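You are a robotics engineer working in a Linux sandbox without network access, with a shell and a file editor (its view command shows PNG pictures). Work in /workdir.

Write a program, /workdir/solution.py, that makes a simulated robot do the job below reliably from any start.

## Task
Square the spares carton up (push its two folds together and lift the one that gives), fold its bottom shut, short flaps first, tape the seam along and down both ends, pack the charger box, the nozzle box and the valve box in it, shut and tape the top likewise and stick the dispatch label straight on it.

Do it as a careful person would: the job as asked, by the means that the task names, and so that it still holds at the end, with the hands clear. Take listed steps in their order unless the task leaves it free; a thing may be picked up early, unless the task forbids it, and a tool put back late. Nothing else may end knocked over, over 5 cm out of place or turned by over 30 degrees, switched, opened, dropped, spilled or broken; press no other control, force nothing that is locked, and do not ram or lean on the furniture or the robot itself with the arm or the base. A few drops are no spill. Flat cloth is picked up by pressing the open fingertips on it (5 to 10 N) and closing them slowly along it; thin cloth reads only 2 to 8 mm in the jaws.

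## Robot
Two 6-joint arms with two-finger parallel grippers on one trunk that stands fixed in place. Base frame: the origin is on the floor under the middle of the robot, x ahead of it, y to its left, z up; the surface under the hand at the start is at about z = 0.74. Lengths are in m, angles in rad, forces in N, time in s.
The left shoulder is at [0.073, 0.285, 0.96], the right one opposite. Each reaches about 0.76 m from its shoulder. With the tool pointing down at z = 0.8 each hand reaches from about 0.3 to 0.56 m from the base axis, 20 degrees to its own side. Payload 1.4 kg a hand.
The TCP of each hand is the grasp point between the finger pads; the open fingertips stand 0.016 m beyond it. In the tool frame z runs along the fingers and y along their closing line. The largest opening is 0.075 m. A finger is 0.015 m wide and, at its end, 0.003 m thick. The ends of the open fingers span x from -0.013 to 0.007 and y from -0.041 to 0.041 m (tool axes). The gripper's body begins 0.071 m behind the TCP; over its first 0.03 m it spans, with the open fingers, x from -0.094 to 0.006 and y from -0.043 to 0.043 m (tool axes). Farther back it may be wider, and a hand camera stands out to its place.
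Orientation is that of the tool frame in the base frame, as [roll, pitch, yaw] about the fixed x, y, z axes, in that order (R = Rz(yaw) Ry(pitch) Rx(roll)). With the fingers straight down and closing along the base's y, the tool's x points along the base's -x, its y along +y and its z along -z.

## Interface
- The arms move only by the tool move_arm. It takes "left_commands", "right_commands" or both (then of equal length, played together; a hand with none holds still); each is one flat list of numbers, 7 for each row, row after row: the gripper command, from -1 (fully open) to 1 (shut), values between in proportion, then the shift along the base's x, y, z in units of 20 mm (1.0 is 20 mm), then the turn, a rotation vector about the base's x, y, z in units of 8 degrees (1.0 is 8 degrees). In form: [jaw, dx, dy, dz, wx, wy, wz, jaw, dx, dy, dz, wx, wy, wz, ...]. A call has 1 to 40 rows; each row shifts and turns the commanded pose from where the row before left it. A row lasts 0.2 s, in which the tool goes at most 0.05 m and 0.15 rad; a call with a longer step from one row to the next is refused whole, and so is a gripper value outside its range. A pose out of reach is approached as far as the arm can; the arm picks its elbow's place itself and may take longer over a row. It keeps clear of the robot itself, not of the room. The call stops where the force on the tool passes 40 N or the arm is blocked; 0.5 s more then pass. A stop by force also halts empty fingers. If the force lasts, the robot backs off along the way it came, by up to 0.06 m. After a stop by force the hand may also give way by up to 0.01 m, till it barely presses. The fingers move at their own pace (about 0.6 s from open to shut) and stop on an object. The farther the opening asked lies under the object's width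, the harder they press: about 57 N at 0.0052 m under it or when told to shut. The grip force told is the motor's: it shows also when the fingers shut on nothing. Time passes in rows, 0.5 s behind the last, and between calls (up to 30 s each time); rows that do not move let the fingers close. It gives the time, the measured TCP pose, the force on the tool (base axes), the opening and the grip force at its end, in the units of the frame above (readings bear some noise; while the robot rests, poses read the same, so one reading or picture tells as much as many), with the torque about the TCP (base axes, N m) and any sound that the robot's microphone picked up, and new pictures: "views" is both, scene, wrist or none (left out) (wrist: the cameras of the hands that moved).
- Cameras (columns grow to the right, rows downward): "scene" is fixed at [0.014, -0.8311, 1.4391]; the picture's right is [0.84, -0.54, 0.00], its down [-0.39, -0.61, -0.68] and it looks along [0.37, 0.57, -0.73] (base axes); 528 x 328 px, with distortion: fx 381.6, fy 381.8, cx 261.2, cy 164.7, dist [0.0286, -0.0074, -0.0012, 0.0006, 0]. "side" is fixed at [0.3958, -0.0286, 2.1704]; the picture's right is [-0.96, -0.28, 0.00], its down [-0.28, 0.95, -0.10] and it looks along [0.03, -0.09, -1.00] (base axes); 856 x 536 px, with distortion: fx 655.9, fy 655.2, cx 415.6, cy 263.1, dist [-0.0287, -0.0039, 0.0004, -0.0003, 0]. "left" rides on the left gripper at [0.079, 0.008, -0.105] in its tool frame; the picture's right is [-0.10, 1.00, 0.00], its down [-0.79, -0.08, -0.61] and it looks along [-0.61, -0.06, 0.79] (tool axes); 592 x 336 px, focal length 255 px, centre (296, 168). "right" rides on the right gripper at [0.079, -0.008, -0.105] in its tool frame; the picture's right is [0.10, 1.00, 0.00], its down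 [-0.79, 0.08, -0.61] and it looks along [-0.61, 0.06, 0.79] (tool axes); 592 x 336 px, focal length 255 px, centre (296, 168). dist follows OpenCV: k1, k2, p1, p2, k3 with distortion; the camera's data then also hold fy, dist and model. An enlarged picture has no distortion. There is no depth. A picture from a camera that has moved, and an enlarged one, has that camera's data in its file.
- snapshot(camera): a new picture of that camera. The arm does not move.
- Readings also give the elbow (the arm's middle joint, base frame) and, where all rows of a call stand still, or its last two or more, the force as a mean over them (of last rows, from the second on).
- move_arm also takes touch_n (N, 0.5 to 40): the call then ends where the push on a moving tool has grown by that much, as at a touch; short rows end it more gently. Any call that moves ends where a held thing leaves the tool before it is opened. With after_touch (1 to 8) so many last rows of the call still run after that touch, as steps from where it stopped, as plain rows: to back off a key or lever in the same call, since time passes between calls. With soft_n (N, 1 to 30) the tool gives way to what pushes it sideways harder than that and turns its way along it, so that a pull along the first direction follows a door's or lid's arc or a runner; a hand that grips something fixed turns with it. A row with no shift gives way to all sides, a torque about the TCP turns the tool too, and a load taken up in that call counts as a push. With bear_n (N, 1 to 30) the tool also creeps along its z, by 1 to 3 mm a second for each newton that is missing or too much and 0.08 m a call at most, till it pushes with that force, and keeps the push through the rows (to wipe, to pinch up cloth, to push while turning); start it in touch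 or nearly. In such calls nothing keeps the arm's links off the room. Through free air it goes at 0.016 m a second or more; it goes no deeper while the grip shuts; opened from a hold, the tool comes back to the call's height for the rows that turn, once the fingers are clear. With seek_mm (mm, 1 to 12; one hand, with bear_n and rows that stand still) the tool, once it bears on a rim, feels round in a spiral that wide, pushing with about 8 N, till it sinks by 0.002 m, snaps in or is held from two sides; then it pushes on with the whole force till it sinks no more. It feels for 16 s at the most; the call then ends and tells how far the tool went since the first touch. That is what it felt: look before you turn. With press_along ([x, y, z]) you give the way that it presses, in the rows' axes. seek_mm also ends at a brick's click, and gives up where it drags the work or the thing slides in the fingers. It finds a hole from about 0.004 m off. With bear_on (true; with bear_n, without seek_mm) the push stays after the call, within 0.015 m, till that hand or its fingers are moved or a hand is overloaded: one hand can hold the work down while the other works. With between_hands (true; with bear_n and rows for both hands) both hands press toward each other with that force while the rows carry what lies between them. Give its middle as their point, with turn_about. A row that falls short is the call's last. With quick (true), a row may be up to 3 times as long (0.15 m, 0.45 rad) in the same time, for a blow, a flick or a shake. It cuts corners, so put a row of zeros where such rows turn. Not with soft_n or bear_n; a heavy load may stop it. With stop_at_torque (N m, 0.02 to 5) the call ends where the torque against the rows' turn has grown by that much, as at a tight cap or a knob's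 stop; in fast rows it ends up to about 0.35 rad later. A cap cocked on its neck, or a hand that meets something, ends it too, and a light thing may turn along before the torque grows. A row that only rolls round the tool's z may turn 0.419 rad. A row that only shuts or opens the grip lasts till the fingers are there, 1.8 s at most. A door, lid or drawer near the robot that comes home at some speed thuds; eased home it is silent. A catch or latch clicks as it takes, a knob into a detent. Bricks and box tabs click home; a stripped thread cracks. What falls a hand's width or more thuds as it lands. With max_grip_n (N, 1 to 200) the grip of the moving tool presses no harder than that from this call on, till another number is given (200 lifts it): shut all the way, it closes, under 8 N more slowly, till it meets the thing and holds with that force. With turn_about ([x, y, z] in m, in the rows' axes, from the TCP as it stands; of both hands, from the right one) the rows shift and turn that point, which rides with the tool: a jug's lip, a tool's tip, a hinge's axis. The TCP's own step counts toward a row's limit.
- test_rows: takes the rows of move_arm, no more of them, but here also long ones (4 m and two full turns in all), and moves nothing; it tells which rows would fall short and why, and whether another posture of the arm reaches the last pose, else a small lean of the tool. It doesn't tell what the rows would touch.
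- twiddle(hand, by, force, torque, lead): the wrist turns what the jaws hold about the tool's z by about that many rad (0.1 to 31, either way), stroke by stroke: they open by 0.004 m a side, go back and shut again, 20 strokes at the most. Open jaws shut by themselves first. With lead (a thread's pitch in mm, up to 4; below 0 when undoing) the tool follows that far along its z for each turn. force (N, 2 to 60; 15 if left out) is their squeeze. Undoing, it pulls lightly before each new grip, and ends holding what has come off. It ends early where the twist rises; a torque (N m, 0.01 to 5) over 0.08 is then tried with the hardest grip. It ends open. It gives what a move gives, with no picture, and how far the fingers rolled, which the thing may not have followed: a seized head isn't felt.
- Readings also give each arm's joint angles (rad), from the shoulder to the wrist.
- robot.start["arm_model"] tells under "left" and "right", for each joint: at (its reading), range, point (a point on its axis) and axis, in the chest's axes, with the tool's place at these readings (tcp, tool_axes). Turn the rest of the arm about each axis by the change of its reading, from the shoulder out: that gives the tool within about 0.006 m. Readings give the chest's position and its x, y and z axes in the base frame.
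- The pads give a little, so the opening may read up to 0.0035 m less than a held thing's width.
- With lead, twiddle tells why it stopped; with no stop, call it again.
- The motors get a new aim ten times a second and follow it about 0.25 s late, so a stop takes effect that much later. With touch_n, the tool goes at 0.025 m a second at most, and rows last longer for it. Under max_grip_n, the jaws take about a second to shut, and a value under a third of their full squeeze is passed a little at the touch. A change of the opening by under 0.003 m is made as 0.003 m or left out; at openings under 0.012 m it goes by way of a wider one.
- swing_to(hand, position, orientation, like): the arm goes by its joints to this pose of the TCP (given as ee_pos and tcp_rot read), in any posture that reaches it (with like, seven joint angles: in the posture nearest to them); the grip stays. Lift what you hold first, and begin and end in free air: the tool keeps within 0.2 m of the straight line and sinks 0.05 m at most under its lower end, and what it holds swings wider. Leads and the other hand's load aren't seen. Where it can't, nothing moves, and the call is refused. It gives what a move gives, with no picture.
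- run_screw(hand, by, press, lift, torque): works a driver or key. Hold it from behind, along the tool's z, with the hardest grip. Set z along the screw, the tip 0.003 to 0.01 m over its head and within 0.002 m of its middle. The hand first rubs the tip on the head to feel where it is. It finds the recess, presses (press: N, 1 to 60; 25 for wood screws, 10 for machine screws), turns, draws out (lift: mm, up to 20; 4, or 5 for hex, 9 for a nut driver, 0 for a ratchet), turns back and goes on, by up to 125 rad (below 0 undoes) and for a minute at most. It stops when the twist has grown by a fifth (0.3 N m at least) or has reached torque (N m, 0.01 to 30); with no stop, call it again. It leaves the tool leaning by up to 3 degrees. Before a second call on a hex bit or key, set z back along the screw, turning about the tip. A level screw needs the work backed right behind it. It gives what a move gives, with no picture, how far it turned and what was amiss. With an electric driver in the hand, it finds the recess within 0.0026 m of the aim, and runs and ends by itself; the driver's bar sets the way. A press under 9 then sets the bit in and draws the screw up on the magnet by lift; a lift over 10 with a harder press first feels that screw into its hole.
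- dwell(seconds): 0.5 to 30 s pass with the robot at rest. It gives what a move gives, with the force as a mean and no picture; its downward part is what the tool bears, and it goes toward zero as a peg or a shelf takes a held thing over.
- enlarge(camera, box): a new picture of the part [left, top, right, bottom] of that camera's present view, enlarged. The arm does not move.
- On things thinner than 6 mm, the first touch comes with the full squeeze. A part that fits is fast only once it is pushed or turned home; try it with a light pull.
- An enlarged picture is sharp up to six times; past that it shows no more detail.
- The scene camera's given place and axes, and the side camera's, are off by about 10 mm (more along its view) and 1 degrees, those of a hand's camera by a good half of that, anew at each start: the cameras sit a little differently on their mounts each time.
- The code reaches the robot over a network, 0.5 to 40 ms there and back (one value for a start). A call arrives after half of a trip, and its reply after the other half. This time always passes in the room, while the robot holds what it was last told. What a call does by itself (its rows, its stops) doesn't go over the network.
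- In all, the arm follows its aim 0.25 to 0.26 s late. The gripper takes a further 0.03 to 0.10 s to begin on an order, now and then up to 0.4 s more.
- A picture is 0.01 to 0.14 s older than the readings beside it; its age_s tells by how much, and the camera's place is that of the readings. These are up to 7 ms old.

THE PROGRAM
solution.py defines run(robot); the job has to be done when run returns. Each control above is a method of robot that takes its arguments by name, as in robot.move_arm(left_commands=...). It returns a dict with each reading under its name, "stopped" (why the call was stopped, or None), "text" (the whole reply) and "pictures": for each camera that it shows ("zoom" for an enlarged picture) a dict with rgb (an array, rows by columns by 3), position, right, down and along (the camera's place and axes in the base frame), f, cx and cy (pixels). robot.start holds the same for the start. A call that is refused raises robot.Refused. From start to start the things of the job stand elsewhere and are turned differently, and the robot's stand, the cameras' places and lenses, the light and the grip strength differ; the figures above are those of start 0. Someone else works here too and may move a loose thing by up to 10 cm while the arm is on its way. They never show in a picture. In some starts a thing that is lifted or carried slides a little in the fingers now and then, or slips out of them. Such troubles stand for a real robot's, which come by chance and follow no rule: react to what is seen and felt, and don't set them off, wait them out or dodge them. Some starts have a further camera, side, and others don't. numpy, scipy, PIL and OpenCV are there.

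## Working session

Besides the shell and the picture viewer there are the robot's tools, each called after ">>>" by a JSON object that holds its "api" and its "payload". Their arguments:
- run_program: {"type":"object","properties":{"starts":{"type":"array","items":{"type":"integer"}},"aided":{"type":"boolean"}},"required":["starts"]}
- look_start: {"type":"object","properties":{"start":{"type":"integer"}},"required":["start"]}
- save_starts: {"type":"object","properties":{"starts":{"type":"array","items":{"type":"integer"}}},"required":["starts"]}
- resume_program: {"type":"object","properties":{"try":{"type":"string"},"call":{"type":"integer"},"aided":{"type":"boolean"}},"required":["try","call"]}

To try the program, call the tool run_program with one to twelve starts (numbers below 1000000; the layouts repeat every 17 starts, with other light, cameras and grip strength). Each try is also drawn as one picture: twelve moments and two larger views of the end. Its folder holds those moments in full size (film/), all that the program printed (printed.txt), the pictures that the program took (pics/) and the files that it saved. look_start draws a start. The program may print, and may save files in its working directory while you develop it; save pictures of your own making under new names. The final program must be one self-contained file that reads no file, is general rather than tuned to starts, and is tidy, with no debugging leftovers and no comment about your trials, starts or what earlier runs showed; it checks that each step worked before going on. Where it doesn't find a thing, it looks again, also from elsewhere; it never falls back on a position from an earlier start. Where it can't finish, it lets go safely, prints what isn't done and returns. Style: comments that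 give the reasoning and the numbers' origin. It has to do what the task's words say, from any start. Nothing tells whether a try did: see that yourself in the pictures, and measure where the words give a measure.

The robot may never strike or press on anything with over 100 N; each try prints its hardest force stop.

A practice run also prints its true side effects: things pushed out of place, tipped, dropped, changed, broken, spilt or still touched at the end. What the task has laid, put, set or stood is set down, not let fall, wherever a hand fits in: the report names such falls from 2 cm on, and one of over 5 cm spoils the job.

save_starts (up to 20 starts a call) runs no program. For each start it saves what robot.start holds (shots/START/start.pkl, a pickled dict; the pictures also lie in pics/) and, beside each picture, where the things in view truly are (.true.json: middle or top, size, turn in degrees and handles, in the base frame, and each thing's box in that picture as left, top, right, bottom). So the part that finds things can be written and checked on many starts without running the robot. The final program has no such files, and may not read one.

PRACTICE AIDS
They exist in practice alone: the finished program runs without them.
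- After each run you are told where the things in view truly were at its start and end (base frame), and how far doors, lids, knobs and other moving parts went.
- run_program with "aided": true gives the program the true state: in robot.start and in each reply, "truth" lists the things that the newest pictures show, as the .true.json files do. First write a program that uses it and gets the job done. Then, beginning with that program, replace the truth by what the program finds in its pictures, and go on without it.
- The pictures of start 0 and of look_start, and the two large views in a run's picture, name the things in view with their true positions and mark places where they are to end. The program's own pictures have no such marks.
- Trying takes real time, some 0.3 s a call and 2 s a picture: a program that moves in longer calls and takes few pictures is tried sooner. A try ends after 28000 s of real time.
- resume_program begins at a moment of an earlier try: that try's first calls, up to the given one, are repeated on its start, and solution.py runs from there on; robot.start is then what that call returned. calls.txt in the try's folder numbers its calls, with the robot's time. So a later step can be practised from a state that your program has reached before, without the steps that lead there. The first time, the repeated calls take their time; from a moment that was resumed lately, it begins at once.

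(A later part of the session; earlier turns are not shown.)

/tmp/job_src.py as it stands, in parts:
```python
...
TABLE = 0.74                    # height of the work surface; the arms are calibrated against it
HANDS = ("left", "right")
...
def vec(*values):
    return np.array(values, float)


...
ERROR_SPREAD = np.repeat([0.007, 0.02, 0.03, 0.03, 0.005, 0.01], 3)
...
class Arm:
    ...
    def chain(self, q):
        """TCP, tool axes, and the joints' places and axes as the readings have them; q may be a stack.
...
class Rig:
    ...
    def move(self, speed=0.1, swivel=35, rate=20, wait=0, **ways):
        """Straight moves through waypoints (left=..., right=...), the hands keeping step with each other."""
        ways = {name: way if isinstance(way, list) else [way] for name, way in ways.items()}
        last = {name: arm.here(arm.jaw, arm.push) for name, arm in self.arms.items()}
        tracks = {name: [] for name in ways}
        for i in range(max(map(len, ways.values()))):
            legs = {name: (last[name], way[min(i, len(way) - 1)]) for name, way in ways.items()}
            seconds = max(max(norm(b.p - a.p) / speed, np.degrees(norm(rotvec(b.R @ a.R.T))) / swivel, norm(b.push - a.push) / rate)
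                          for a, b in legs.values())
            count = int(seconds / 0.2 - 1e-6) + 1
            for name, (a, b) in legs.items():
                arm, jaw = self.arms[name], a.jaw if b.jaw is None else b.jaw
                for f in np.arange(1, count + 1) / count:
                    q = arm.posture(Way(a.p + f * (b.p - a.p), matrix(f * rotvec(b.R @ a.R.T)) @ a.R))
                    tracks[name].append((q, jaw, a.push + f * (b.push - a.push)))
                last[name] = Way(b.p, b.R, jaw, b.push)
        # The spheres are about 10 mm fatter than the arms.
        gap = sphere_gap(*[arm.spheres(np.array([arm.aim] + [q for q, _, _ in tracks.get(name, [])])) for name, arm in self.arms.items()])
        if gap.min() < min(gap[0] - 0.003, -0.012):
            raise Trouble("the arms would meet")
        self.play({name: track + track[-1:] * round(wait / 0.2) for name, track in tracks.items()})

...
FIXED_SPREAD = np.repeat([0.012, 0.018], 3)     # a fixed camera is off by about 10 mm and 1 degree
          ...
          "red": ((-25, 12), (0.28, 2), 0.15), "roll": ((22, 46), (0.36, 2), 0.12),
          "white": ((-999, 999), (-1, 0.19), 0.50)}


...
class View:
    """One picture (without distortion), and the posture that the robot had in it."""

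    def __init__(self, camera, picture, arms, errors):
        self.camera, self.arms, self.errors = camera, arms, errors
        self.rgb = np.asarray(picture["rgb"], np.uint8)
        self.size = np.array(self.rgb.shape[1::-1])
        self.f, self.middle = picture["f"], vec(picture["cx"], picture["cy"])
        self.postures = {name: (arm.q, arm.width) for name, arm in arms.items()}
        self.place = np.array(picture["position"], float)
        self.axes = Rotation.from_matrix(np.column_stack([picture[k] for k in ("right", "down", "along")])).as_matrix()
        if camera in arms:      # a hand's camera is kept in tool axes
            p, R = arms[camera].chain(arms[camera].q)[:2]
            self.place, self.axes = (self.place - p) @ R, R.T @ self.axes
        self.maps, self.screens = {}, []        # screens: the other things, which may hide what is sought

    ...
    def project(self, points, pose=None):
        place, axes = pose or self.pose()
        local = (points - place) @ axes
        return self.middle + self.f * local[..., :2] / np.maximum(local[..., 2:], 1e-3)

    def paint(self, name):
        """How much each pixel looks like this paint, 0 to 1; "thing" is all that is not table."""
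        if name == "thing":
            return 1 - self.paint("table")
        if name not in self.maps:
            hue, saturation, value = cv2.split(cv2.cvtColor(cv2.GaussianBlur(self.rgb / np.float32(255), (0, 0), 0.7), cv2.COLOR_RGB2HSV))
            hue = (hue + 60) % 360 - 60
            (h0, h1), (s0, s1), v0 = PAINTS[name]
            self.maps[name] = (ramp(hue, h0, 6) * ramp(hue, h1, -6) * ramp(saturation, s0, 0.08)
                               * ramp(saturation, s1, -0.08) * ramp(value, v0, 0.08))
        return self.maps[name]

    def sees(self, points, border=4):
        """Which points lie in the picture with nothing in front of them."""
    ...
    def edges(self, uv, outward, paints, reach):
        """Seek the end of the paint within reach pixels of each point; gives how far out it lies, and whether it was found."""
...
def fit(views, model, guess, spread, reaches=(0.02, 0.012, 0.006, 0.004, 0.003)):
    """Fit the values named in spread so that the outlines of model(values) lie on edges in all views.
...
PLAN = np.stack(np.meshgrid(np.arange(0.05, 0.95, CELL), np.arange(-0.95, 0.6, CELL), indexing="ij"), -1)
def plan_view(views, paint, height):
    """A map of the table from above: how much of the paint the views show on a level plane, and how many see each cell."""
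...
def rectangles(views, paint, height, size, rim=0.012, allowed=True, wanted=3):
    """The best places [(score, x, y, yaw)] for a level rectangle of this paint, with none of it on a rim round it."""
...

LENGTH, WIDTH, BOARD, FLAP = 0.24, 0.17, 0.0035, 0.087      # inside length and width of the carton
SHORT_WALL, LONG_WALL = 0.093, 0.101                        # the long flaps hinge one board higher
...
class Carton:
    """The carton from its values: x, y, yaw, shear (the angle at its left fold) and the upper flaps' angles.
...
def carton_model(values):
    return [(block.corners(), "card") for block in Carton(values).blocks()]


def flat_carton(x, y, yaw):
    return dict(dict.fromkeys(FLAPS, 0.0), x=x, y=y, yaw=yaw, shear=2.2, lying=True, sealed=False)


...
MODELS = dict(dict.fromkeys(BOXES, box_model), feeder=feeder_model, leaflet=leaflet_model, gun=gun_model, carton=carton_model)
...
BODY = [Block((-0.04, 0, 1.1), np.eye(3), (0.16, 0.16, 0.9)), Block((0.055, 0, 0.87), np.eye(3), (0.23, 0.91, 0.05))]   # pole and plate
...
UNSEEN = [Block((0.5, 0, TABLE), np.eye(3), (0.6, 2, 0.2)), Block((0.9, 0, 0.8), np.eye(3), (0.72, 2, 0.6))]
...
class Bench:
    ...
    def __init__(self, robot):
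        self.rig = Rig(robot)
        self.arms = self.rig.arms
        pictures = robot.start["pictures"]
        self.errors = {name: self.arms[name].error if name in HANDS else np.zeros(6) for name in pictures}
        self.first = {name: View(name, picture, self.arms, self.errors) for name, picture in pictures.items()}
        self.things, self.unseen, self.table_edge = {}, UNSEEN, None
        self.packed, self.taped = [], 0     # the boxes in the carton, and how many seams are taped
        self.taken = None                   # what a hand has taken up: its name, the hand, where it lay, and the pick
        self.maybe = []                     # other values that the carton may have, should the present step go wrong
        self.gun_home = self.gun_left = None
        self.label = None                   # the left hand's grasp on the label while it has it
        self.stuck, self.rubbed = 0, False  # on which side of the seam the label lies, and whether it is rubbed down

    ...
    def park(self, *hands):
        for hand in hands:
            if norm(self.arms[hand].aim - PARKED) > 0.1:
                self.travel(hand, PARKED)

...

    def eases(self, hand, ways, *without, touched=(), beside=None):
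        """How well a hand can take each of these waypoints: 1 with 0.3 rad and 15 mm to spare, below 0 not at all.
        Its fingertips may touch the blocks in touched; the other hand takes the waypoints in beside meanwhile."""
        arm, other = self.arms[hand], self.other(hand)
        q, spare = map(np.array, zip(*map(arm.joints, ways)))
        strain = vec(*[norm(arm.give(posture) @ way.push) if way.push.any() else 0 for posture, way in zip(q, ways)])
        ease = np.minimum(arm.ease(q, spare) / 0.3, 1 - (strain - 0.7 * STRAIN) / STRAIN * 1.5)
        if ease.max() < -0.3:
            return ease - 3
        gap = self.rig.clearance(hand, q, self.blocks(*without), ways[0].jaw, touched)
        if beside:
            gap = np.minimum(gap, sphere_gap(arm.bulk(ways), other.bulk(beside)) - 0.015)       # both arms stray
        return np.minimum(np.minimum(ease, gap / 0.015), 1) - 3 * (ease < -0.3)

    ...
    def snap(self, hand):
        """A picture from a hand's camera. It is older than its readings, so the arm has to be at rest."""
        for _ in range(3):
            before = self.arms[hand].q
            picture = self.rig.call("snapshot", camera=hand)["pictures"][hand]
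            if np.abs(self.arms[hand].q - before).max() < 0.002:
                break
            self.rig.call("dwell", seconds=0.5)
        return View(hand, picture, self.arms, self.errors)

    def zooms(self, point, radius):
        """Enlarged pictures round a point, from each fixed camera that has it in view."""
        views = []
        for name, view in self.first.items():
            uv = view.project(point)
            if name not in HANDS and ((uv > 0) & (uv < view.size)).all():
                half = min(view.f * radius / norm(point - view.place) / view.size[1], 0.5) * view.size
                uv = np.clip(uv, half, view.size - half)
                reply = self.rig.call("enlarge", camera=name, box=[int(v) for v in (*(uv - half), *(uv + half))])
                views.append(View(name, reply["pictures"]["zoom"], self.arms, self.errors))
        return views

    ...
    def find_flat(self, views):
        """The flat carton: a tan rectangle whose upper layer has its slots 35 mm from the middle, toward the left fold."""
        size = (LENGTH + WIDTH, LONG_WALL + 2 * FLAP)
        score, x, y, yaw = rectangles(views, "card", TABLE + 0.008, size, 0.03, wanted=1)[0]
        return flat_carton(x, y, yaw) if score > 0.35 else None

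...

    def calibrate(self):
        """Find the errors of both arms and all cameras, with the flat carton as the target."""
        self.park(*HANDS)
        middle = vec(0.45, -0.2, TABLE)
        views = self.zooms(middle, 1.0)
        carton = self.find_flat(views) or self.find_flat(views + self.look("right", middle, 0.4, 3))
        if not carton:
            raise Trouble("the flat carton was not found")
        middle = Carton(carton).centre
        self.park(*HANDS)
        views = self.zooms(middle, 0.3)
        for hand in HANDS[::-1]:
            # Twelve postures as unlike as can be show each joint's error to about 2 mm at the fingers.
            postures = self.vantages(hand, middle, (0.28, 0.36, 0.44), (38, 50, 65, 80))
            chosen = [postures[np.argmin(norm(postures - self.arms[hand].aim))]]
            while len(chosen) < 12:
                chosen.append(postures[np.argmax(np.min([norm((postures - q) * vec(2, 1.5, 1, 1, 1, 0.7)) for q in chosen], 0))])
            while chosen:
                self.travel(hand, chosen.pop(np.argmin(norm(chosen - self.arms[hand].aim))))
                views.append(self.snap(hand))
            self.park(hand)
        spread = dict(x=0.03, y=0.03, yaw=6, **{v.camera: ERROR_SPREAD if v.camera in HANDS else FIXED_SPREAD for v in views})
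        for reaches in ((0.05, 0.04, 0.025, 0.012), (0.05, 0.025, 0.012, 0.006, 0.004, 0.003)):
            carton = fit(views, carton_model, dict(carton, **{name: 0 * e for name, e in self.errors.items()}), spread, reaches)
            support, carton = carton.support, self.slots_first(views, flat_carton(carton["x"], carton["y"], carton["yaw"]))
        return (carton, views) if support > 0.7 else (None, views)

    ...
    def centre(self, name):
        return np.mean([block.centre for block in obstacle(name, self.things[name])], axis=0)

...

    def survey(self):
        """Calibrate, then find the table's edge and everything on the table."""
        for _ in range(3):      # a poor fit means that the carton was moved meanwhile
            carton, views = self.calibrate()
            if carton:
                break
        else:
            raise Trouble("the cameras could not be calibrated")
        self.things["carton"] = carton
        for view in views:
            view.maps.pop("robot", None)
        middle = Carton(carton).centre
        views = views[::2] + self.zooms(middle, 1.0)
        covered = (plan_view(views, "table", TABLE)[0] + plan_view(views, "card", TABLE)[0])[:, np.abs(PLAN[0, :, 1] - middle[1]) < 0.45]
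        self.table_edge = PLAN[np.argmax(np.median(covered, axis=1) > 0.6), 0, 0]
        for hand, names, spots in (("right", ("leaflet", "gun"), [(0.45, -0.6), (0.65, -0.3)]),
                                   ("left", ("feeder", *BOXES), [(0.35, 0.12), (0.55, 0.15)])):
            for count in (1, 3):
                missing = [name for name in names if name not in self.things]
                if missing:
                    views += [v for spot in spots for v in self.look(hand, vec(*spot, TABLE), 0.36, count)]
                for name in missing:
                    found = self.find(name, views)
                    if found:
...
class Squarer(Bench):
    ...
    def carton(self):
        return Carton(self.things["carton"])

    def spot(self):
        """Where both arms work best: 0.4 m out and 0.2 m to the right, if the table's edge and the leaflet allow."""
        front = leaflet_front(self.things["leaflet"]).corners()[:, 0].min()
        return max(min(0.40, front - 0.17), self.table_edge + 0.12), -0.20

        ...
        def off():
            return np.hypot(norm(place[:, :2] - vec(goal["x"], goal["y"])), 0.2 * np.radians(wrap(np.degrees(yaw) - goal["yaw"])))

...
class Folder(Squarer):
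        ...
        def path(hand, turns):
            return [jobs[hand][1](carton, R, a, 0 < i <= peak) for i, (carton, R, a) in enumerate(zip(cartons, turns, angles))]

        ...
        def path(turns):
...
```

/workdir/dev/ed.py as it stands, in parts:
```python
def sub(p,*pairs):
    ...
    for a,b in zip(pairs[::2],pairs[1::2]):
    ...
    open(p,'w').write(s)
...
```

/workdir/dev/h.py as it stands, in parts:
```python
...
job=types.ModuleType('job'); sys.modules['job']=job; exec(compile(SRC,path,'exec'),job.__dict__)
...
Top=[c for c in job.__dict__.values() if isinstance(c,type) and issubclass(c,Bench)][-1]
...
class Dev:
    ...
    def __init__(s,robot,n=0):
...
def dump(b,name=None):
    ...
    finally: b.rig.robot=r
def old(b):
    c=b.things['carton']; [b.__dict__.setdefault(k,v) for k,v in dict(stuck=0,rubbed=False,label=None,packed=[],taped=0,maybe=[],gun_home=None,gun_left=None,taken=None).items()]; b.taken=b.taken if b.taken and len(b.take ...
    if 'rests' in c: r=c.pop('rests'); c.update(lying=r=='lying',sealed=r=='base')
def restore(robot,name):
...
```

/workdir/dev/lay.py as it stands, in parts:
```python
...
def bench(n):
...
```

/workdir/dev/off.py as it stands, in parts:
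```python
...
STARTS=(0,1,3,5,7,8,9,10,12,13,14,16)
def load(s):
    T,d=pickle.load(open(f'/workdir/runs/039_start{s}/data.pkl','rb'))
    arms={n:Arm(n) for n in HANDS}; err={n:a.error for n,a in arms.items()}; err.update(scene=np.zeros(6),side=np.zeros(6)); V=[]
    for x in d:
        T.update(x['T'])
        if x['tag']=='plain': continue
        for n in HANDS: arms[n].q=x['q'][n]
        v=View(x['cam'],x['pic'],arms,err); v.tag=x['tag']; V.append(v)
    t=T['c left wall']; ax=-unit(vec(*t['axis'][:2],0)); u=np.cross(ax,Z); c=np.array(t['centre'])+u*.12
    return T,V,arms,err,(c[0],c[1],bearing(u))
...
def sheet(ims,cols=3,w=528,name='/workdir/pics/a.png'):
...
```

View /workdir/pics/a.png

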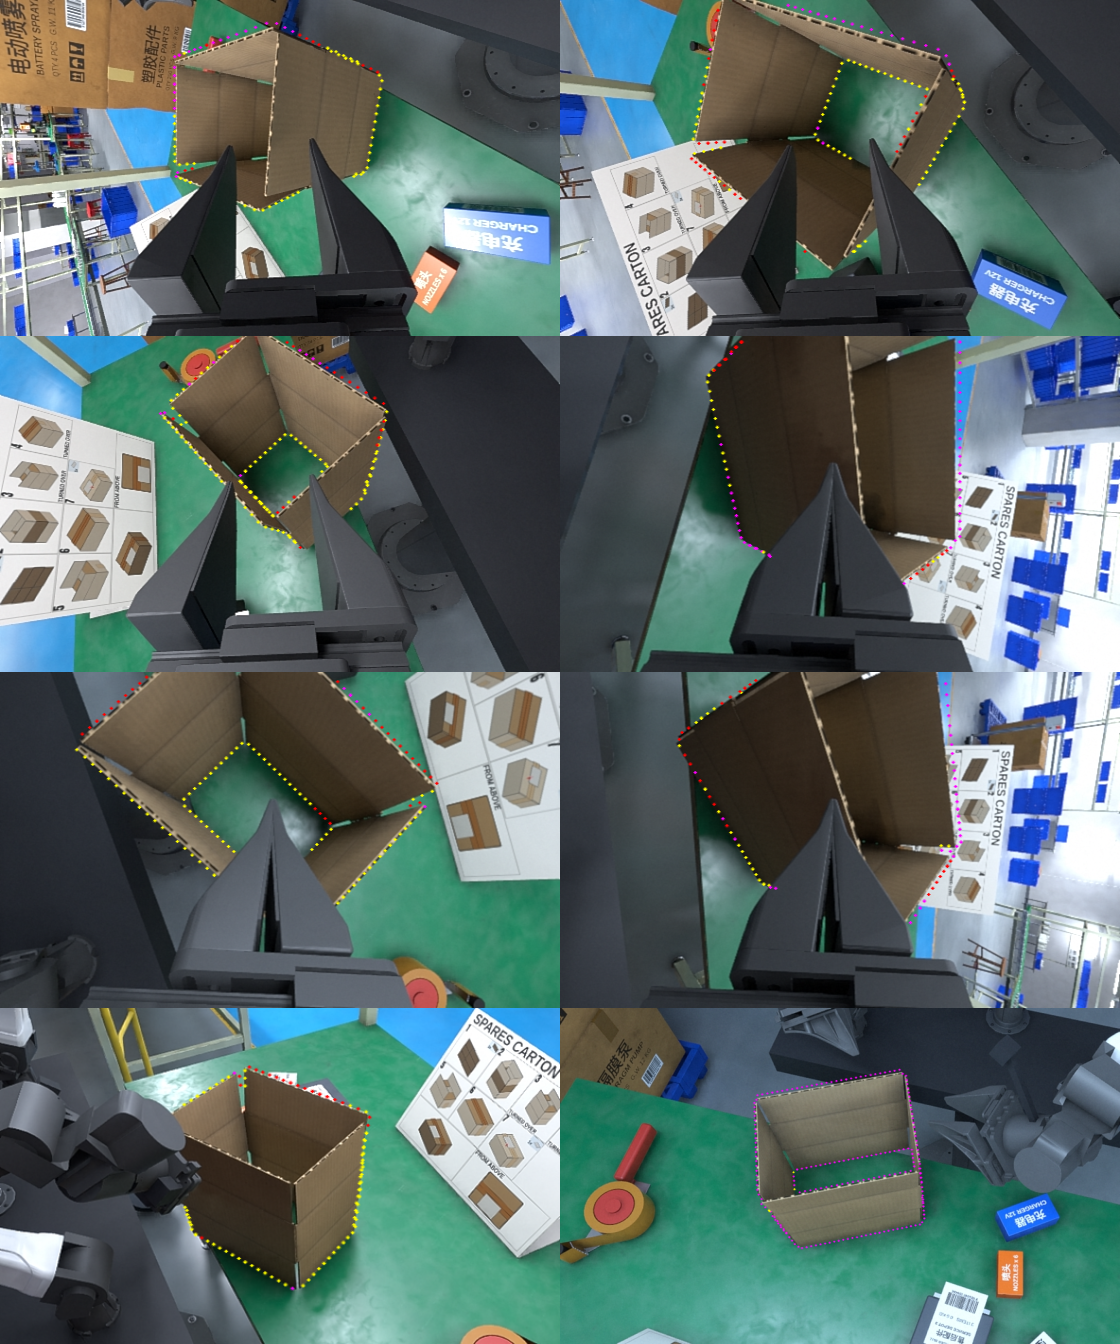

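```bash
cd /workdir && cat > dev/t1.py <<'E'
import sys; sys.path.insert(0,'/workdir/dev')
from off import *
for s in STARTS:
    T,V,arms,err,(x,y,yaw)=load(s); c=Carton(flat_carton(x,y,yaw)); o='%2d'%s
    g=np.stack(np.meshgrid(np.linspace(-.17,.17,20),np.linspace(-.1,.1,12)),-1).reshape(-1,2); P=c.centre+g[:,:1]*c.u+g[:,1:]*c.w
    for cam in ('scene','side','left','right'):
        C=[];G=[]
        for v in V:
            if v.camera!=cam: continue
            m=v.sees(P)
            if m.sum()<50: continue
            uv=v.project(P[m]).astype(int); C.append(np.median(v.rgb[uv[:,1],uv[:,0]],0)); G.append(np.median(v.rgb[v.paint('table')>.9],0))
        if C:
            C=np.array(C);G=np.array(G); cc=np.median(C/C[:,1:2],0); gg=np.median(G/G[:,1:2],0)
            o+=' | %s c %.2f %.2f t %.2f %.2f'%(cam[:2],cc[0],cc[2],gg[0],gg[2])
    print(o)
E
python dev/t1.py
```

```text
 0 | sc c 1.25 0.69 t 0.50 0.70 | si c 1.24 0.69 t 0.64 0.78 | le c 1.23 0.70 t 0.46 0.70 | ri c 1.23 0.70 t 0.44 0.69
 1 | sc c 1.23 0.73 t 0.45 0.71 | si c 1.22 0.75 t 0.54 0.78 | le c 1.18 0.76 t 0.46 0.75 | ri c 1.24 0.74 t 0.46 0.73
 3 | sc c 1.18 0.72 t 0.45 0.72 | si c 1.23 0.70 t 0.50 0.72 | le c 1.16 0.70 t 0.44 0.70 | ri c 1.19 0.72 t 0.42 0.71
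 5 | sc c 1.25 0.69 t 0.57 0.73 | si c 1.23 0.71 t 0.48 0.71 | le c 1.17 0.73 t 0.46 0.73 | ri c 1.24 0.70 t 0.52 0.71
 7 | sc c 1.20 0.71 t 0.49 0.71 | si c 1.18 0.71 t 0.50 0.72 | le c 1.17 0.73 t 0.42 0.71 | ri c 1.21 0.71 t 0.46 0.70
 8 | sc c 1.20 0.71 t 0.52 0.76 | si c 1.15 0.74 t 0.54 0.80 | le c 1.17 0.74 t 0.47 0.75 | ri c 1.17 0.74 t 0.45 0.75
 9 | sc c 1.14 0.73 t 0.44 0.72 | si c 1.16 0.73 t 0.53 0.76 | le c 1.13 0.74 t 0.42 0.71 | ri c 1.16 0.74 t 0.41 0.71
10 | sc c 1.24 0.70 t 0.47 0.69 | si c 1.25 0.69 t 0.49 0.68 | le c 1.21 0.71 t 0.45 0.69 | ri c 1.23 0.69 t 0.44 0.68
12 | sc c 1.17 0.73 t 0.49 0.75 | si c 1.19 0.73 t 0.47 0.74 | le c 1.16 0.76 t 0.44 0.75 | ri c 1.15 0.75 t 0.45 0.75
13 | sc c 1.30 0.67 t 0.50 0.67 | si c 1.26 0.69 t 0.61 0.74 | le c 1.25 0.68 t 0.47 0.68 | ri c 1.25 0.69 t 0.48 0.69
14 | sc c 1.16 0.79 t 0.49 0.81 | si c 1.04 0.84 t 0.37 0.82 | le c 1.19 0.77 t 0.46 0.76 | ri c 1.14 0.79 t 0.45 0.79
16 | sc c 1.19 0.76 t 0.44 0.75 | si c 1.16 0.73 t 0.53 0.78 | le c 1.20 0.72 t 0.43 0.70 | ri c 1.21 0.70 t 0.41 0.68
```

```bash
cd /workdir && cat > dev/t1.py <<'E'
import sys; sys.path.insert(0,'/workdir/dev')
from off import *
base=dict(LENGTH=.24,WIDTH=.17,FLAP=.087,SHORT_WALL=.093,LONG_WALL=.101)
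def model(v):
    for k in base: setattr(job,k,v[k])
    job.TABLE=.74+v['dz']; r=carton_model(v)
    for k in base: setattr(job,k,base[k])
    job.TABLE=.74
    return r
for s,ns in ((1,None),(5,None),(14,None)):
    fs=sorted(glob.glob(f'/workdir/runs/080_start{s}/fit_*c.pkl'),key=lambda f:int(f.split('_')[-1][:-5]))
    R={}
    for f in fs:
        name,old,g,views,T=pickle.load(open(f,'rb'))
        if name!='carton' or g is old or g==old or len(views)<3: continue
        kind='flat' if g['shear']<10 else ('lying' if g['lying'] else 'up')+('S' if g['sealed'] else '')+('' if max(g[k] for k in FLAPS)<12 else '+')
        if len(R.get(kind,[]))>=3: continue
        h=fit(views,model,dict(g,dz=0.,**base),dict(x=.01,y=.01,yaw=3,shear=2*(kind!='flat'),dz=.005,LENGTH=.005,WIDTH=.005,FLAP=.005,SHORT_WALL=.005,LONG_WALL=.005),(.008,.006,.004,.003))
        R.setdefault(kind,[]).append([g.support*10,h.support*10,h['dz']*1e3]+[(h[k]-base[k])*1e3 for k in base])
    for k,v in R.items(): print(s,k,len(v),np.round(np.mean(v,0),1))
E
python dev/t1.py; python - <<'E'
import pickle
T=pickle.load(open('/workdir/runs/039_start10/data.pkl','rb'))[0]
for k,t in T.items():
    if k.startswith('c') and ('left' in k or 'front' in k or k=='c'): print(k,{a:b for a,b in t.items() if a not in('name','box')})
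E
```

```text
1 flat 1 [ 7.8  8.4 -1.3  1.2  1.2  0.6  2.4 -2. ]
1 lying 2 [ 8.4  8.6 -0.3 -0.5  0.1 -0.8 -0.8  0.5]
1 up 2 [ 7.2  8.1  0.1 -0.  -2.4 -0.8 -0.  -0. ]
1 up+ 3 [ 7.1  7.6 -0.6 -1.9 -1.2 -0.7  1.9 -0.4]
1 lyingS 2 [ 6.1  7.8  0.  -0.2  1.6  0.1  0.5 -0.6]
1 upS 3 [ 7.9  8.7 -1.6 -0.8  0.3 -1.  -0.8 -0. ]
1 upS+ 3 [ 7.7  8.1 -1.5 -1.3 -1.   0.6  1.5  0.9]
5 flat 1 [ 9.1  9.2 -0.8  0.6  0.6  0.8  2.8 -2.2]
5 lying 2 [ 8.4  8.5 -0.1 -0.5  0.7 -0.4  0.3 -0.6]
5 up 2 [ 7.1  8.1  2.4 -0.1 -0.8 -1.1  1.7 -3.1]
5 up+ 3 [ 5.1  6.2  1.7 -0.8  0.3 -1.8  2.8 -0.5]
5 lyingS 2 [ 6.8  8.5 -1.4 -0.2  3.4 -0.5  0.9 -1.7]
5 upS 3 [ 6.9  8.  -1.5 -0.1 -0.1 -1.2  0.1 -0.4]
14 flat 1 [ 6.   5.9 -1.2  1.3  1.3 -0.8  0.4 -0.7]
14 lying 3 [ 4.1  4.2 -0.6  0.2  0.5 -0.6 -0.7  0.4]
14 up 3 [ 4.1  4.7 -0.7  0.4  0.3 -0.2  2.3 -2.7]
14 up+ 3 [ 3.5  4.3  0.7 -0.7 -0.6 -1.6  1.1 -0.9]
c {'centre': [0.445, -0.135, 0.742], 'size': [0.24, 0.101, 0.004], 'yaw': -90.0, 'tilt': 0, 'foot_top_z': [0.74, 0.743]}
c front bottom flap {'centre': [0.351, -0.135, 0.742], 'handles': [[0.316, -0.096, 0.742]], 'moves': 'turns', 'axis': [0.0, 1.0, 0.0], 'pivot': [0.394, -0.135, 0.742], 'now': 0.0, 'shut_open': [90.0, 0.0]}
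c left bottom flap {'centre': [0.355, -0.1, 0.749], 'handles': [[0.32, -0.127, 0.75]], 'moves': 'turns', 'axis': [0.0, -1.0, 0.03], 'pivot': [0.398, -0.1, 0.749], 'now': 0.0, 'shut_open': [90.0, 0.0]}
c left wall {'centre': [0.445, -0.1, 0.749], 'moves': 'turns', 'axis': [-1.0, 0.0, 0.0], 'pivot': [0.445, -0.185, 0.75], 'now': 2.0, 'shut_open': [90.0, 0.0]}
c front top flap {'centre': [0.539, -0.135, 0.742], 'handles': [[0.574, -0.135, 0.742]], 'moves': 'turns', 'axis': [0.0, -1.0, 0.0], 'pivot': [0.496, -0.135, 0.742], 'now': 0.0, 'shut_open': [90.0, 0.0]}
c left top flap {'centre': [0.535, -0.1, 0.749], 'handles': [[0.57, -0.1, 0.749]], 'moves': 'turns', 'axis': [0.0, 1.0, -0.03], 'pivot': [0.492, -0.1, 0.749], 'now': 0.0, 'shut_open': [90.0, 0.0]}
```

```bash
cd /workdir && grep -n table_edge src/*.py dev/*.py | cut -c1-220; cat dev/ed.py dev/lay.py dev/full.py; cat dev/fake.py | head -80
```

```text
src/e_look.py:23:        self.things, self.unseen, self.table_edge = {}, UNSEEN, None
src/e_look.py:214:        return (np.min(gaps + [PLAN[..., 0] - self.table_edge], 0) > 0.015)
src/e_look.py:323:        self.table_edge = PLAN[np.argmax(np.median(covered, axis=1) > 0.6), 0, 0]
src/f_square.py:20:        return max(min(0.40, front - 0.17), self.table_edge + 0.12), -0.20
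src/f_square.py:60:            alive &= place[:, 0] > min(self.table_edge + 0.11, carton.centre[0])
src/f_square.py:87:            if ease > 0.3 and (start - 0.022 * direction)[0] > self.table_edge + 0.01:
src/h_tape.py:95:            return min(self.gun_ease(TAPING, goal), self.room(np.vstack(sweep), "gun") / 0.03, (goal["x"] - self.table_edge - 0.1) / 0.05)
src/i_pack.py:125:            room = min(self.room(rim, name), rim[:, 0].min() - self.table_edge) / 0.028
dev/h.py:46:        b.things,e,b.table_edge,T=pickle.load(open(f,'rb')); b.unseen=[]; old(b); d.T=dict(T,**d.T)
dev/h.py:49:        b.survey(); pickle.dump((b.things,b.errors,b.table_edge,d.T),open(f,'wb')); d.log(compare(b,d.T),'edge %.3f'%b.table_edge)
dev/h.py:161:    def survey(s): sv(s); d.log(compare(s,d.T),'edge %.3f'%s.table_edge)
dev/lay.py:5:    f=Fake(n); d=Dev(f); b=Top(d); T=TR[n]; b.unseen=[]; b.table_edge=0.17
dev/t2.py:9:    green=plan_view(views,'table',TABLE)[0]>.6; b.table_edge=np.percentile(PLAN[green.argmax(0),0,0][green.sum(0)>25],20)
dev/t2.py:13:    print(s,y,'%.3f'%b.table_edge,np.round((vec(f['x'],f['y'])-tr[:2])*1e3),compare(b,T),'%.0fs'%(time.time()-t0))
def sub(p,*pairs):
    p='/workdir/'+(p if '/' in p else 'src/'+[f for f in sorted(__import__('os').listdir('/workdir/src')) if f.startswith(p)][0]); s=open(p).read()
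    for a,b in zip(pairs[::2],pairs[1::2]):
        assert s.count(a)==1,(p,s.count(a),a); s=s.replace(a,b)
    open(p,'w').write(s)
def cut(p,a,b,new):
    """replace from a up to b (or the end)"""
    p='/workdir/src/'+[f for f in sorted(__import__('os').listdir('/workdir/src')) if f.startswith(p)][0]; s=open(p).read()
    i=s.index(a); j=s.index(b,i+1) if b else len(s); open(p,'w').write(s[:i]+new+s[j:])
"""a bench for layout n with everything where it truly is"""
from fake import *
TR=pickle.load(open('/workdir/dev/truths17.pkl','rb'))
def bench(n):
    f=Fake(n); d=Dev(f); b=Top(d); T=TR[n]; b.unseen=[]; b.table_edge=0.17
    v=lambda k,dy=0,**o:dict(x=T[k]['centre'][0],y=T[k]['centre'][1],yaw=wrap(T[k]['yaw']+dy),**o)
    b.things['feeder']=v('dispatch label',90)
    b.things['leaflet']=v('carton leaflet',90) if 'carton leaflet' in T else dict(x=.82,y=-.25,yaw=0)
    b.things['gun']=v('red tape gun') if 'red tape gun' in T else dict(x=.52,y=-.6,yaw=10)
    for k,dy in(('charger box',0),('nozzle box',0),('valve box',90)): b.things[k]=v(k,dy,name=k)
    c=v('c') if 'c' in T else dict(x=.45,y=-.17,yaw=-90); u=heading(c['yaw'])
    b.things['carton']=flat_carton(c['x']+.085*u[0],c['y']+.085*u[1],c['yaw'])
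    for a in b.arms.values(): a.q=PARKED.copy()
    b.rig.restart()
    for hd,a in b.arms.items(): p,R=a.chain(a.q)[:2]; f.r[hd+'_ee_pos']=p; f.r[hd+'_tcp_rot']=Rotation.from_matrix(R).as_euler('xyz')
    return b,d
"""dry run of the whole job on layouts: the arms follow their aims, the cameras confirm what is believed"""
import sys; sys.path.insert(0,'/workdir/dev')
from lay import *
import h,io
def read(r,reply):
    for a in r.arms.values():
        if a.aim is None: continue
        a.q=a.aim; hw=getattr(a,'hw',0)
        if a.jaw>hw: a.hw=hw=0
        a.width=max(a.jaw,hw)
_read=Rig.read
Bench.refit=lambda *a,**k:True; Bench.snap=lambda *a:None; Bench.zooms=lambda *a:[]; h.dump=lambda *a,**k:None
Fake.dwell=lambda s,**k:dict(s.r,text='',stopped=None)
Bench.see_held=lambda s,h,g,p:g
_g=Rig.grip
def _grip(r,n,o,force=200):
    f=sys._getframe(1); c=f.f_code.co_name
    if o==0: r.arms[n].hw={'grip_gun':.021,'take_box':f.f_locals.get('width'),'take_label':0}.get(c,.003)
    return _g(r,n,o,force)
Rig.grip=_grip
def _it(s):
    for hand,arm in s.arms.items(): o=s.carton.u*arm.side; s.look(hand,s.carton.centre+o*.1,.3,1,(25,40,55),o)
    return True
Taper.is_taped=_it
Labeller.see_label=lambda s,v,values,sup:values
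def _shl(s): s.look("right",s.carton.top+Z*.07,0.24,2,(45,60,78),s.carton.u); return s.label
Labeller.see_held_label=_shl
def _la(s): s.park('left'); s.look('right',s.carton.top,.25,2,(60,78)); return 0
Labeller.label_angle=_la
def _ci(s,name,hand='right'): s.look(hand,s.carton.centre+.03*s.carton.u,.32,1,(70,85)); del s.things[name]; s.packed.append(name); return True
Packer.check_in=_ci
_sh=Squarer.shove
def shove(s,goal):
    ok=_sh(s,goal); s.note('shove',ok,vec(goal['x'],goal['y'],goal['yaw']))
    if ok: s.things['carton']=dict(goal)
    return ok
Squarer.shove=shove
Job.take_stock=lambda s:(_ for _ in ()).throw(SystemExit)
if __name__=='__main__':
  V='-v' in sys.argv
  for n in [int(a) for a in sys.argv[1:] if a.isdigit()] or range(17):
    Rig.read=_read; b,d=bench(n); Rig.read=read; d.f=io.StringIO(); t=time.time()
    try: b.work(b.next_step); left=b.finish()
    except SystemExit: left='STOPPED'
    except Exception: left=traceback.format_exc()[-700:]
    L=[l.split('] ',1)[1].replace(' |  |','') for l in d.f.getvalue().split('\n') if l]
    print('==',n,left,'sim',round(d.robot.t),'cpu',round(time.time()-t))
    for l in L:
        low=[float(x) for x in re.findall(r'(?<![\[\d.-])(-?\d\.\d+)(?: \[[^\]]*\](?: -?\d+ -?[\d.]+)?)?\s*$',l.split('|')[0])] if l.startswith(('plan','pinch','anchor','box','relay','shift','swing','peel','lay')) else []
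        if V and not l.startswith((' .','(')) or l.startswith(('trouble','shove','relay','bent','bring')) or any(x<.3 for x in low): print('   ',l[:190])
    sys.stdout.flush()
"""fake robot: follows commands exactly, for dry runs"""
from h import *
class Fake:
    class Refused(Exception): pass
    def __init__(s,n=10):
        s.start=pickle.load(open(f'/workdir/shots/{n}/start.pkl','rb')); s.r=dict(s.start); s.t=0
        tr={}
        for f in glob.glob(f'/workdir/shots/{n}/pics/*.true.json'):
            d=json.load(open(f)); d=d.get('things',d) if isinstance(d,dict) else d
            for t in d: tr[t['name']]=t
        s.start['truth']=list(tr.values())
    def move_arm(s,**k):
        for h in HANDS:
            if h+'_commands' in k:
                p=np.array(s.r[h+'_ee_pos']); R=Rotation.from_euler('xyz',s.r[h+'_tcp_rot']).as_matrix(); rows=np.reshape(k[h+'_commands'],(-1,7)); assert len(rows)<=40
                for r in rows: p=p+r[1:4]*.02; R=matrix(r[4:]*np.radians(8))@R
                s.r[h+'_ee_pos']=p; s.r[h+'_tcp_rot']=Rotation.from_matrix(R).as_euler('xyz'); s.r[h+'_gripper_width']=(1-r[0])/2*OPEN
        s.t+=len(rows)*.2+.5
        return dict(s.r,stopped=None,text='')
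    def snapshot(s,camera): return dict(s.r,text='')
    def enlarge(s,camera,box): return dict(s.r,text='',pictures={'zoom':s.start['pictures'][camera]})
```

```bash
cd /workdir && cat > /tmp/e1.py <<'E'
import sys; sys.path.insert(0,'/workdir/dev')
from ed import *
sub('d','0.0035, 0.087      #','0.0035, 0.086      #')
sub('c','''          "white": ((-999, 999), (-1, 0.19), 0.50)}
''','''          "white": ((-999, 999), (-1, 0.19), 0.50), "card in any light": ((15, 75), (0.10, 2), 0.10)}
CARD = vec(1.21, 1, 0.71)                       # red, green and blue of the carton in a neutral light
''',
'''    def __init__(self, camera, picture, arms, errors):
        self.camera, self.arms, self.errors = camera, arms, errors
''','''    def __init__(self, camera, picture, bench):
        self.camera, self.arms, self.errors, self.gains = camera, bench.arms, bench.errors, bench.gains
''',
'for name, arm in arms.items()}','for name, arm in self.arms.items()}',
'''        if camera in arms:      # a hand's camera is kept in tool axes
            p, R = arms[camera].chain(arms[camera].q)[:2]
''','''        if camera in HANDS:     # a hand's camera is kept in tool axes
            p, R = self.arms[camera].chain(self.arms[camera].q)[:2]
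''',
'''            hue, saturation, value = cv2.split(cv2.cvtColor(cv2.GaussianBlur(self.rgb / np.float32(255), (0, 0), 0.7), cv2.COLOR_RGB2HSV))
''','''            # Where a colour has burnt out, its cast is lost too.
            rgb = np.float32(np.where(self.rgb < 250, np.minimum(self.rgb * self.gains[self.camera], 255), 255) / 255)
            hue, saturation, value = cv2.split(cv2.cvtColor(cv2.GaussianBlur(rgb, (0, 0), 0.7), cv2.COLOR_RGB2HSV))
''')
sub('e','''        self.first = {name: View(name, picture, self.arms, self.errors) for name, picture in pictures.items()}
        self.things, self.unseen, self.table_edge = {}, UNSEEN, None
''','''        self.gains = {name: np.ones(3) for name in pictures}        # these take out each camera's colour cast
        self.first = {name: View(name, picture, self) for name, picture in pictures.items()}
        self.things, self.unseen, self.table_edges = {}, UNSEEN, None
''',
'return View(hand, picture, self.arms, self.errors)','return View(hand, picture, self)',
'["zoom"], self.arms, self.errors))','["zoom"], self))',
'''    def eases(self, hand''','''    def on_table(self, points):
        """How far inside the table's edges each point lies."""
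        return -(points[..., :2] @ self.table_edges[:, :2].T + self.table_edges[:, 2]).max(-1)

    def eases(self, hand''',
'rectangles(views, "card", TABLE + 0.008','rectangles(views, "card in any light", TABLE + 0.008',
'''    def calibrate(self):''','''    def balance(self, views, carton):
        """Set each camera's gains so that the flat carton shows in the same colour to all."""
        points = Carton(carton).points()
        for camera in {view.camera for view in views}:
            pixels = [(view.rgb, view.project(points[view.sees(points)]).astype(int)) for view in views if view.camera == camera]
            colours = np.vstack([rgb[uv[:, 1], uv[:, 0]] + 1.0 for rgb, uv in pixels])
            if len(colours) > 100:
                self.gains[camera] = np.clip(CARD / np.median(colours / colours[:, 1:2], axis=0), 0.8, 1.25)

    def calibrate(self):''',
'''        spread = dict(x=0.03, y=0.03, yaw=6,''','''        self.balance(views, carton)
        spread = dict(x=0.03, y=0.03, yaw=6,''',
'[PLAN[..., 0] - self.table_edge], 0) > 0.015)','[self.on_table(PLAN)], 0) > 0.015)',
'''        covered = (plan_view(views, "table", TABLE)[0] + plan_view(views, "card", TABLE)[0])[:, np.abs(PLAN[0, :, 1] - middle[1]) < 0.45]
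        self.table_edge = PLAN[np.argmax(np.median(covered, axis=1) > 0.6), 0, 0]
''','''        self.find_table(views)
''',
'''            self.park(hand)
        missing = [name for name in MODELS''','''            self.park(hand)
        self.find_table(views)
        missing = [name for name in MODELS''',
'''    def survey(self):''','''    def find_table(self, views):
        """The table's edges: the hull of all patches of its paint that are over 4 cm across."""
        for view in views:
            view.screens = BODY
        green = cv2.morphologyEx(np.uint8(plan_view(views, "table", TABLE)[0] > 0.5), cv2.MORPH_OPEN, np.ones((10, 10)))
        self.table_edges = ConvexHull(PLAN[green > 0]).equations

    def survey(self):''')
sub('f','''        return max(min(0.40, front - 0.17), self.table_edge + 0.12), -0.20
''','''        return next((x for x in np.arange(min(0.40, front - 0.17), 0.5, 0.005) if self.on_table(vec(x, -0.2)) > 0.12), 0.5), -0.2
''',
'alive &= place[:, 0] > min(self.table_edge + 0.11, carton.centre[0])','alive &= self.on_table(place) > min(0.11, self.on_table(carton.centre) - 0.003)')
sub('h','(goal["x"] - self.table_edge - 0.1) / 0.05','(self.on_table(vec(goal["x"], goal["y"])) - 0.1) / 0.05')
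sub('i','rim[:, 0].min() - self.table_edge','self.on_table(rim).min()')
sub('dev/off.py','v=View(x[\'cam\'],x[\'pic\'],arms,err)','v=View(x[\'cam\'],x[\'pic\'],B)',"err.update(scene=np.zeros(6),side=np.zeros(6)); V=[]","err.update(scene=np.zeros(6),side=np.zeros(6)); V=[]; B=Top.__new__(Top); B.arms=arms; B.errors=err; B.gains={k:np.ones(3) for k in err}; load.B=B")
sub('dev/lay.py','b.table_edge=0.17','b.table_edges=EDGES.get(n,np.array([[-1.,0,.22],[0,1,-.4]]))','def bench(n):',"EDGES=pickle.load(open('/workdir/dev/edges.pkl','rb')) if os.path.exists('/workdir/dev/edges.pkl') else {}\ndef bench(n):")
sub('dev/h.py',"b.things,e,b.table_edge,T=","b.things,e,b.table_edges,T=","(b.things,b.errors,b.table_edge,d.T)","(b.things,b.errors,b.table_edges,d.T)","'edge %.3f'%b.table_edge)","b.spot())","'edge %.3f'%s.table_edge)","np.round(s.spot(),3),np.round(list(s.gains.values()),2)[:,::2].ravel())",
"    if 'rests' in c:","""    if 'table_edges' not in b.__dict__: b.table_edges=np.array([[-1.,0,b.table_edge],[0,1,-.4]])
    if 'gains' not in b.__dict__:
        b.gains={k:np.ones(3) for k in b.errors}
        for v in b.first.values(): v.gains=b.gains
    if 'rests' in c:""")
E
python /tmp/e1.py && rm -f dev/cache/* && cat > dev/t1.py <<'E'
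import sys; sys.path.insert(0,'/workdir/dev')
from off import *
ims=[];E={}
for s in STARTS:
    T,V,arms,err,(x,y,yaw)=load(s); b=load.B
    fx=[v for v in V if v.tag=='full' and v.camera=='scene']; c0=b.find_flat(fx)
    c=flat_carton(x,y,yaw); W=[v for v in V if v.tag in('zoom','cal')]
    b.balance(W,c0 or c)
    spread=dict(x=.03,y=.03,yaw=6,**{v.camera:ERROR_SPREAD if v.camera in HANDS else FIXED_SPREAD for v in W})
    for r in ((0.05,0.04,0.025,0.012),(0.05,0.025,0.012,0.006,0.004,0.003)):
        c=fit(W,carton_model,dict(c,**{n:0*e for n,e in err.items()}),spread,r); sup=c.support; c=flat_carton(c['x'],c['y'],c['yaw'])
    for v in V: v.maps.pop('robot',None)
    b.find_table(V); E[s]=b.table_edges
    print(s,c0 and np.round([c0['x']-x,c0['y']-y],3),'%.2f'%sup,np.round(list(b.gains.values()),2)[:,::2].ravel(),len(b.table_edges))
    g=plan_view(V,'table',TABLE); im=np.dstack([g[1]*0+60*(g[1]>0),g[0]*200,(np.abs(b.on_table(PLAN))<.003)*255]).astype(np.uint8); ims.append(im[::-1,::-1])
pickle.dump(E,open('/workdir/dev/edges.pkl','wb'))
sheet(ims,3,380)
E
python dev/t1.py
```

```text
0 [ 0.006 -0.002] 0.77 [0.99 1.01 0.99 1.01 0.97 1.02 0.98 1.02] 11
1 [0.028 0.02 ] 0.78 [1.03 0.93 0.98 0.95 0.98 0.97 0.99 0.95] 15
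3 [-0.009 -0.004] 0.72 [1.04 1.   1.02 0.98 1.03 0.98 0.99 1.01] 13
5 [-0.006 -0.003] 0.78 [1.04 0.97 0.98 1.   0.97 1.02 0.99 1.  ] 12
7 [-0.003  0.012] 0.72 [1.04 0.97 1.   1.   1.01 0.99 1.02 0.99] 17
8 [0.005 0.005] 0.75 [1.03 0.96 1.04 0.96 1.01 0.99 1.06 0.95] 15
9 [0.015 0.018] 0.73 [1.07 0.96 1.05 0.96 1.07 0.97 1.05 0.98] 11
10 [-0.031  0.01 ] 0.61 [1.   1.   0.99 1.02 0.98 1.02 0.98 1.03] 6
12 [ 0.005 -0.006] 0.80 [1.04 0.94 1.06 0.94 1.03 0.96 1.02 0.96] 12
13 [0.016 0.012] 0.71 [0.98 1.03 0.97 1.03 0.93 1.04 0.97 1.03] 15
14 [-0.003 -0.012] 0.76 [1.02 0.92 1.07 0.89 1.05 0.89 1.16 0.84] 11
16 [0.05  0.035] 0.70 [1.01 0.99 1.01 1.02 1.02 0.93 1.05 0.96] 11
```

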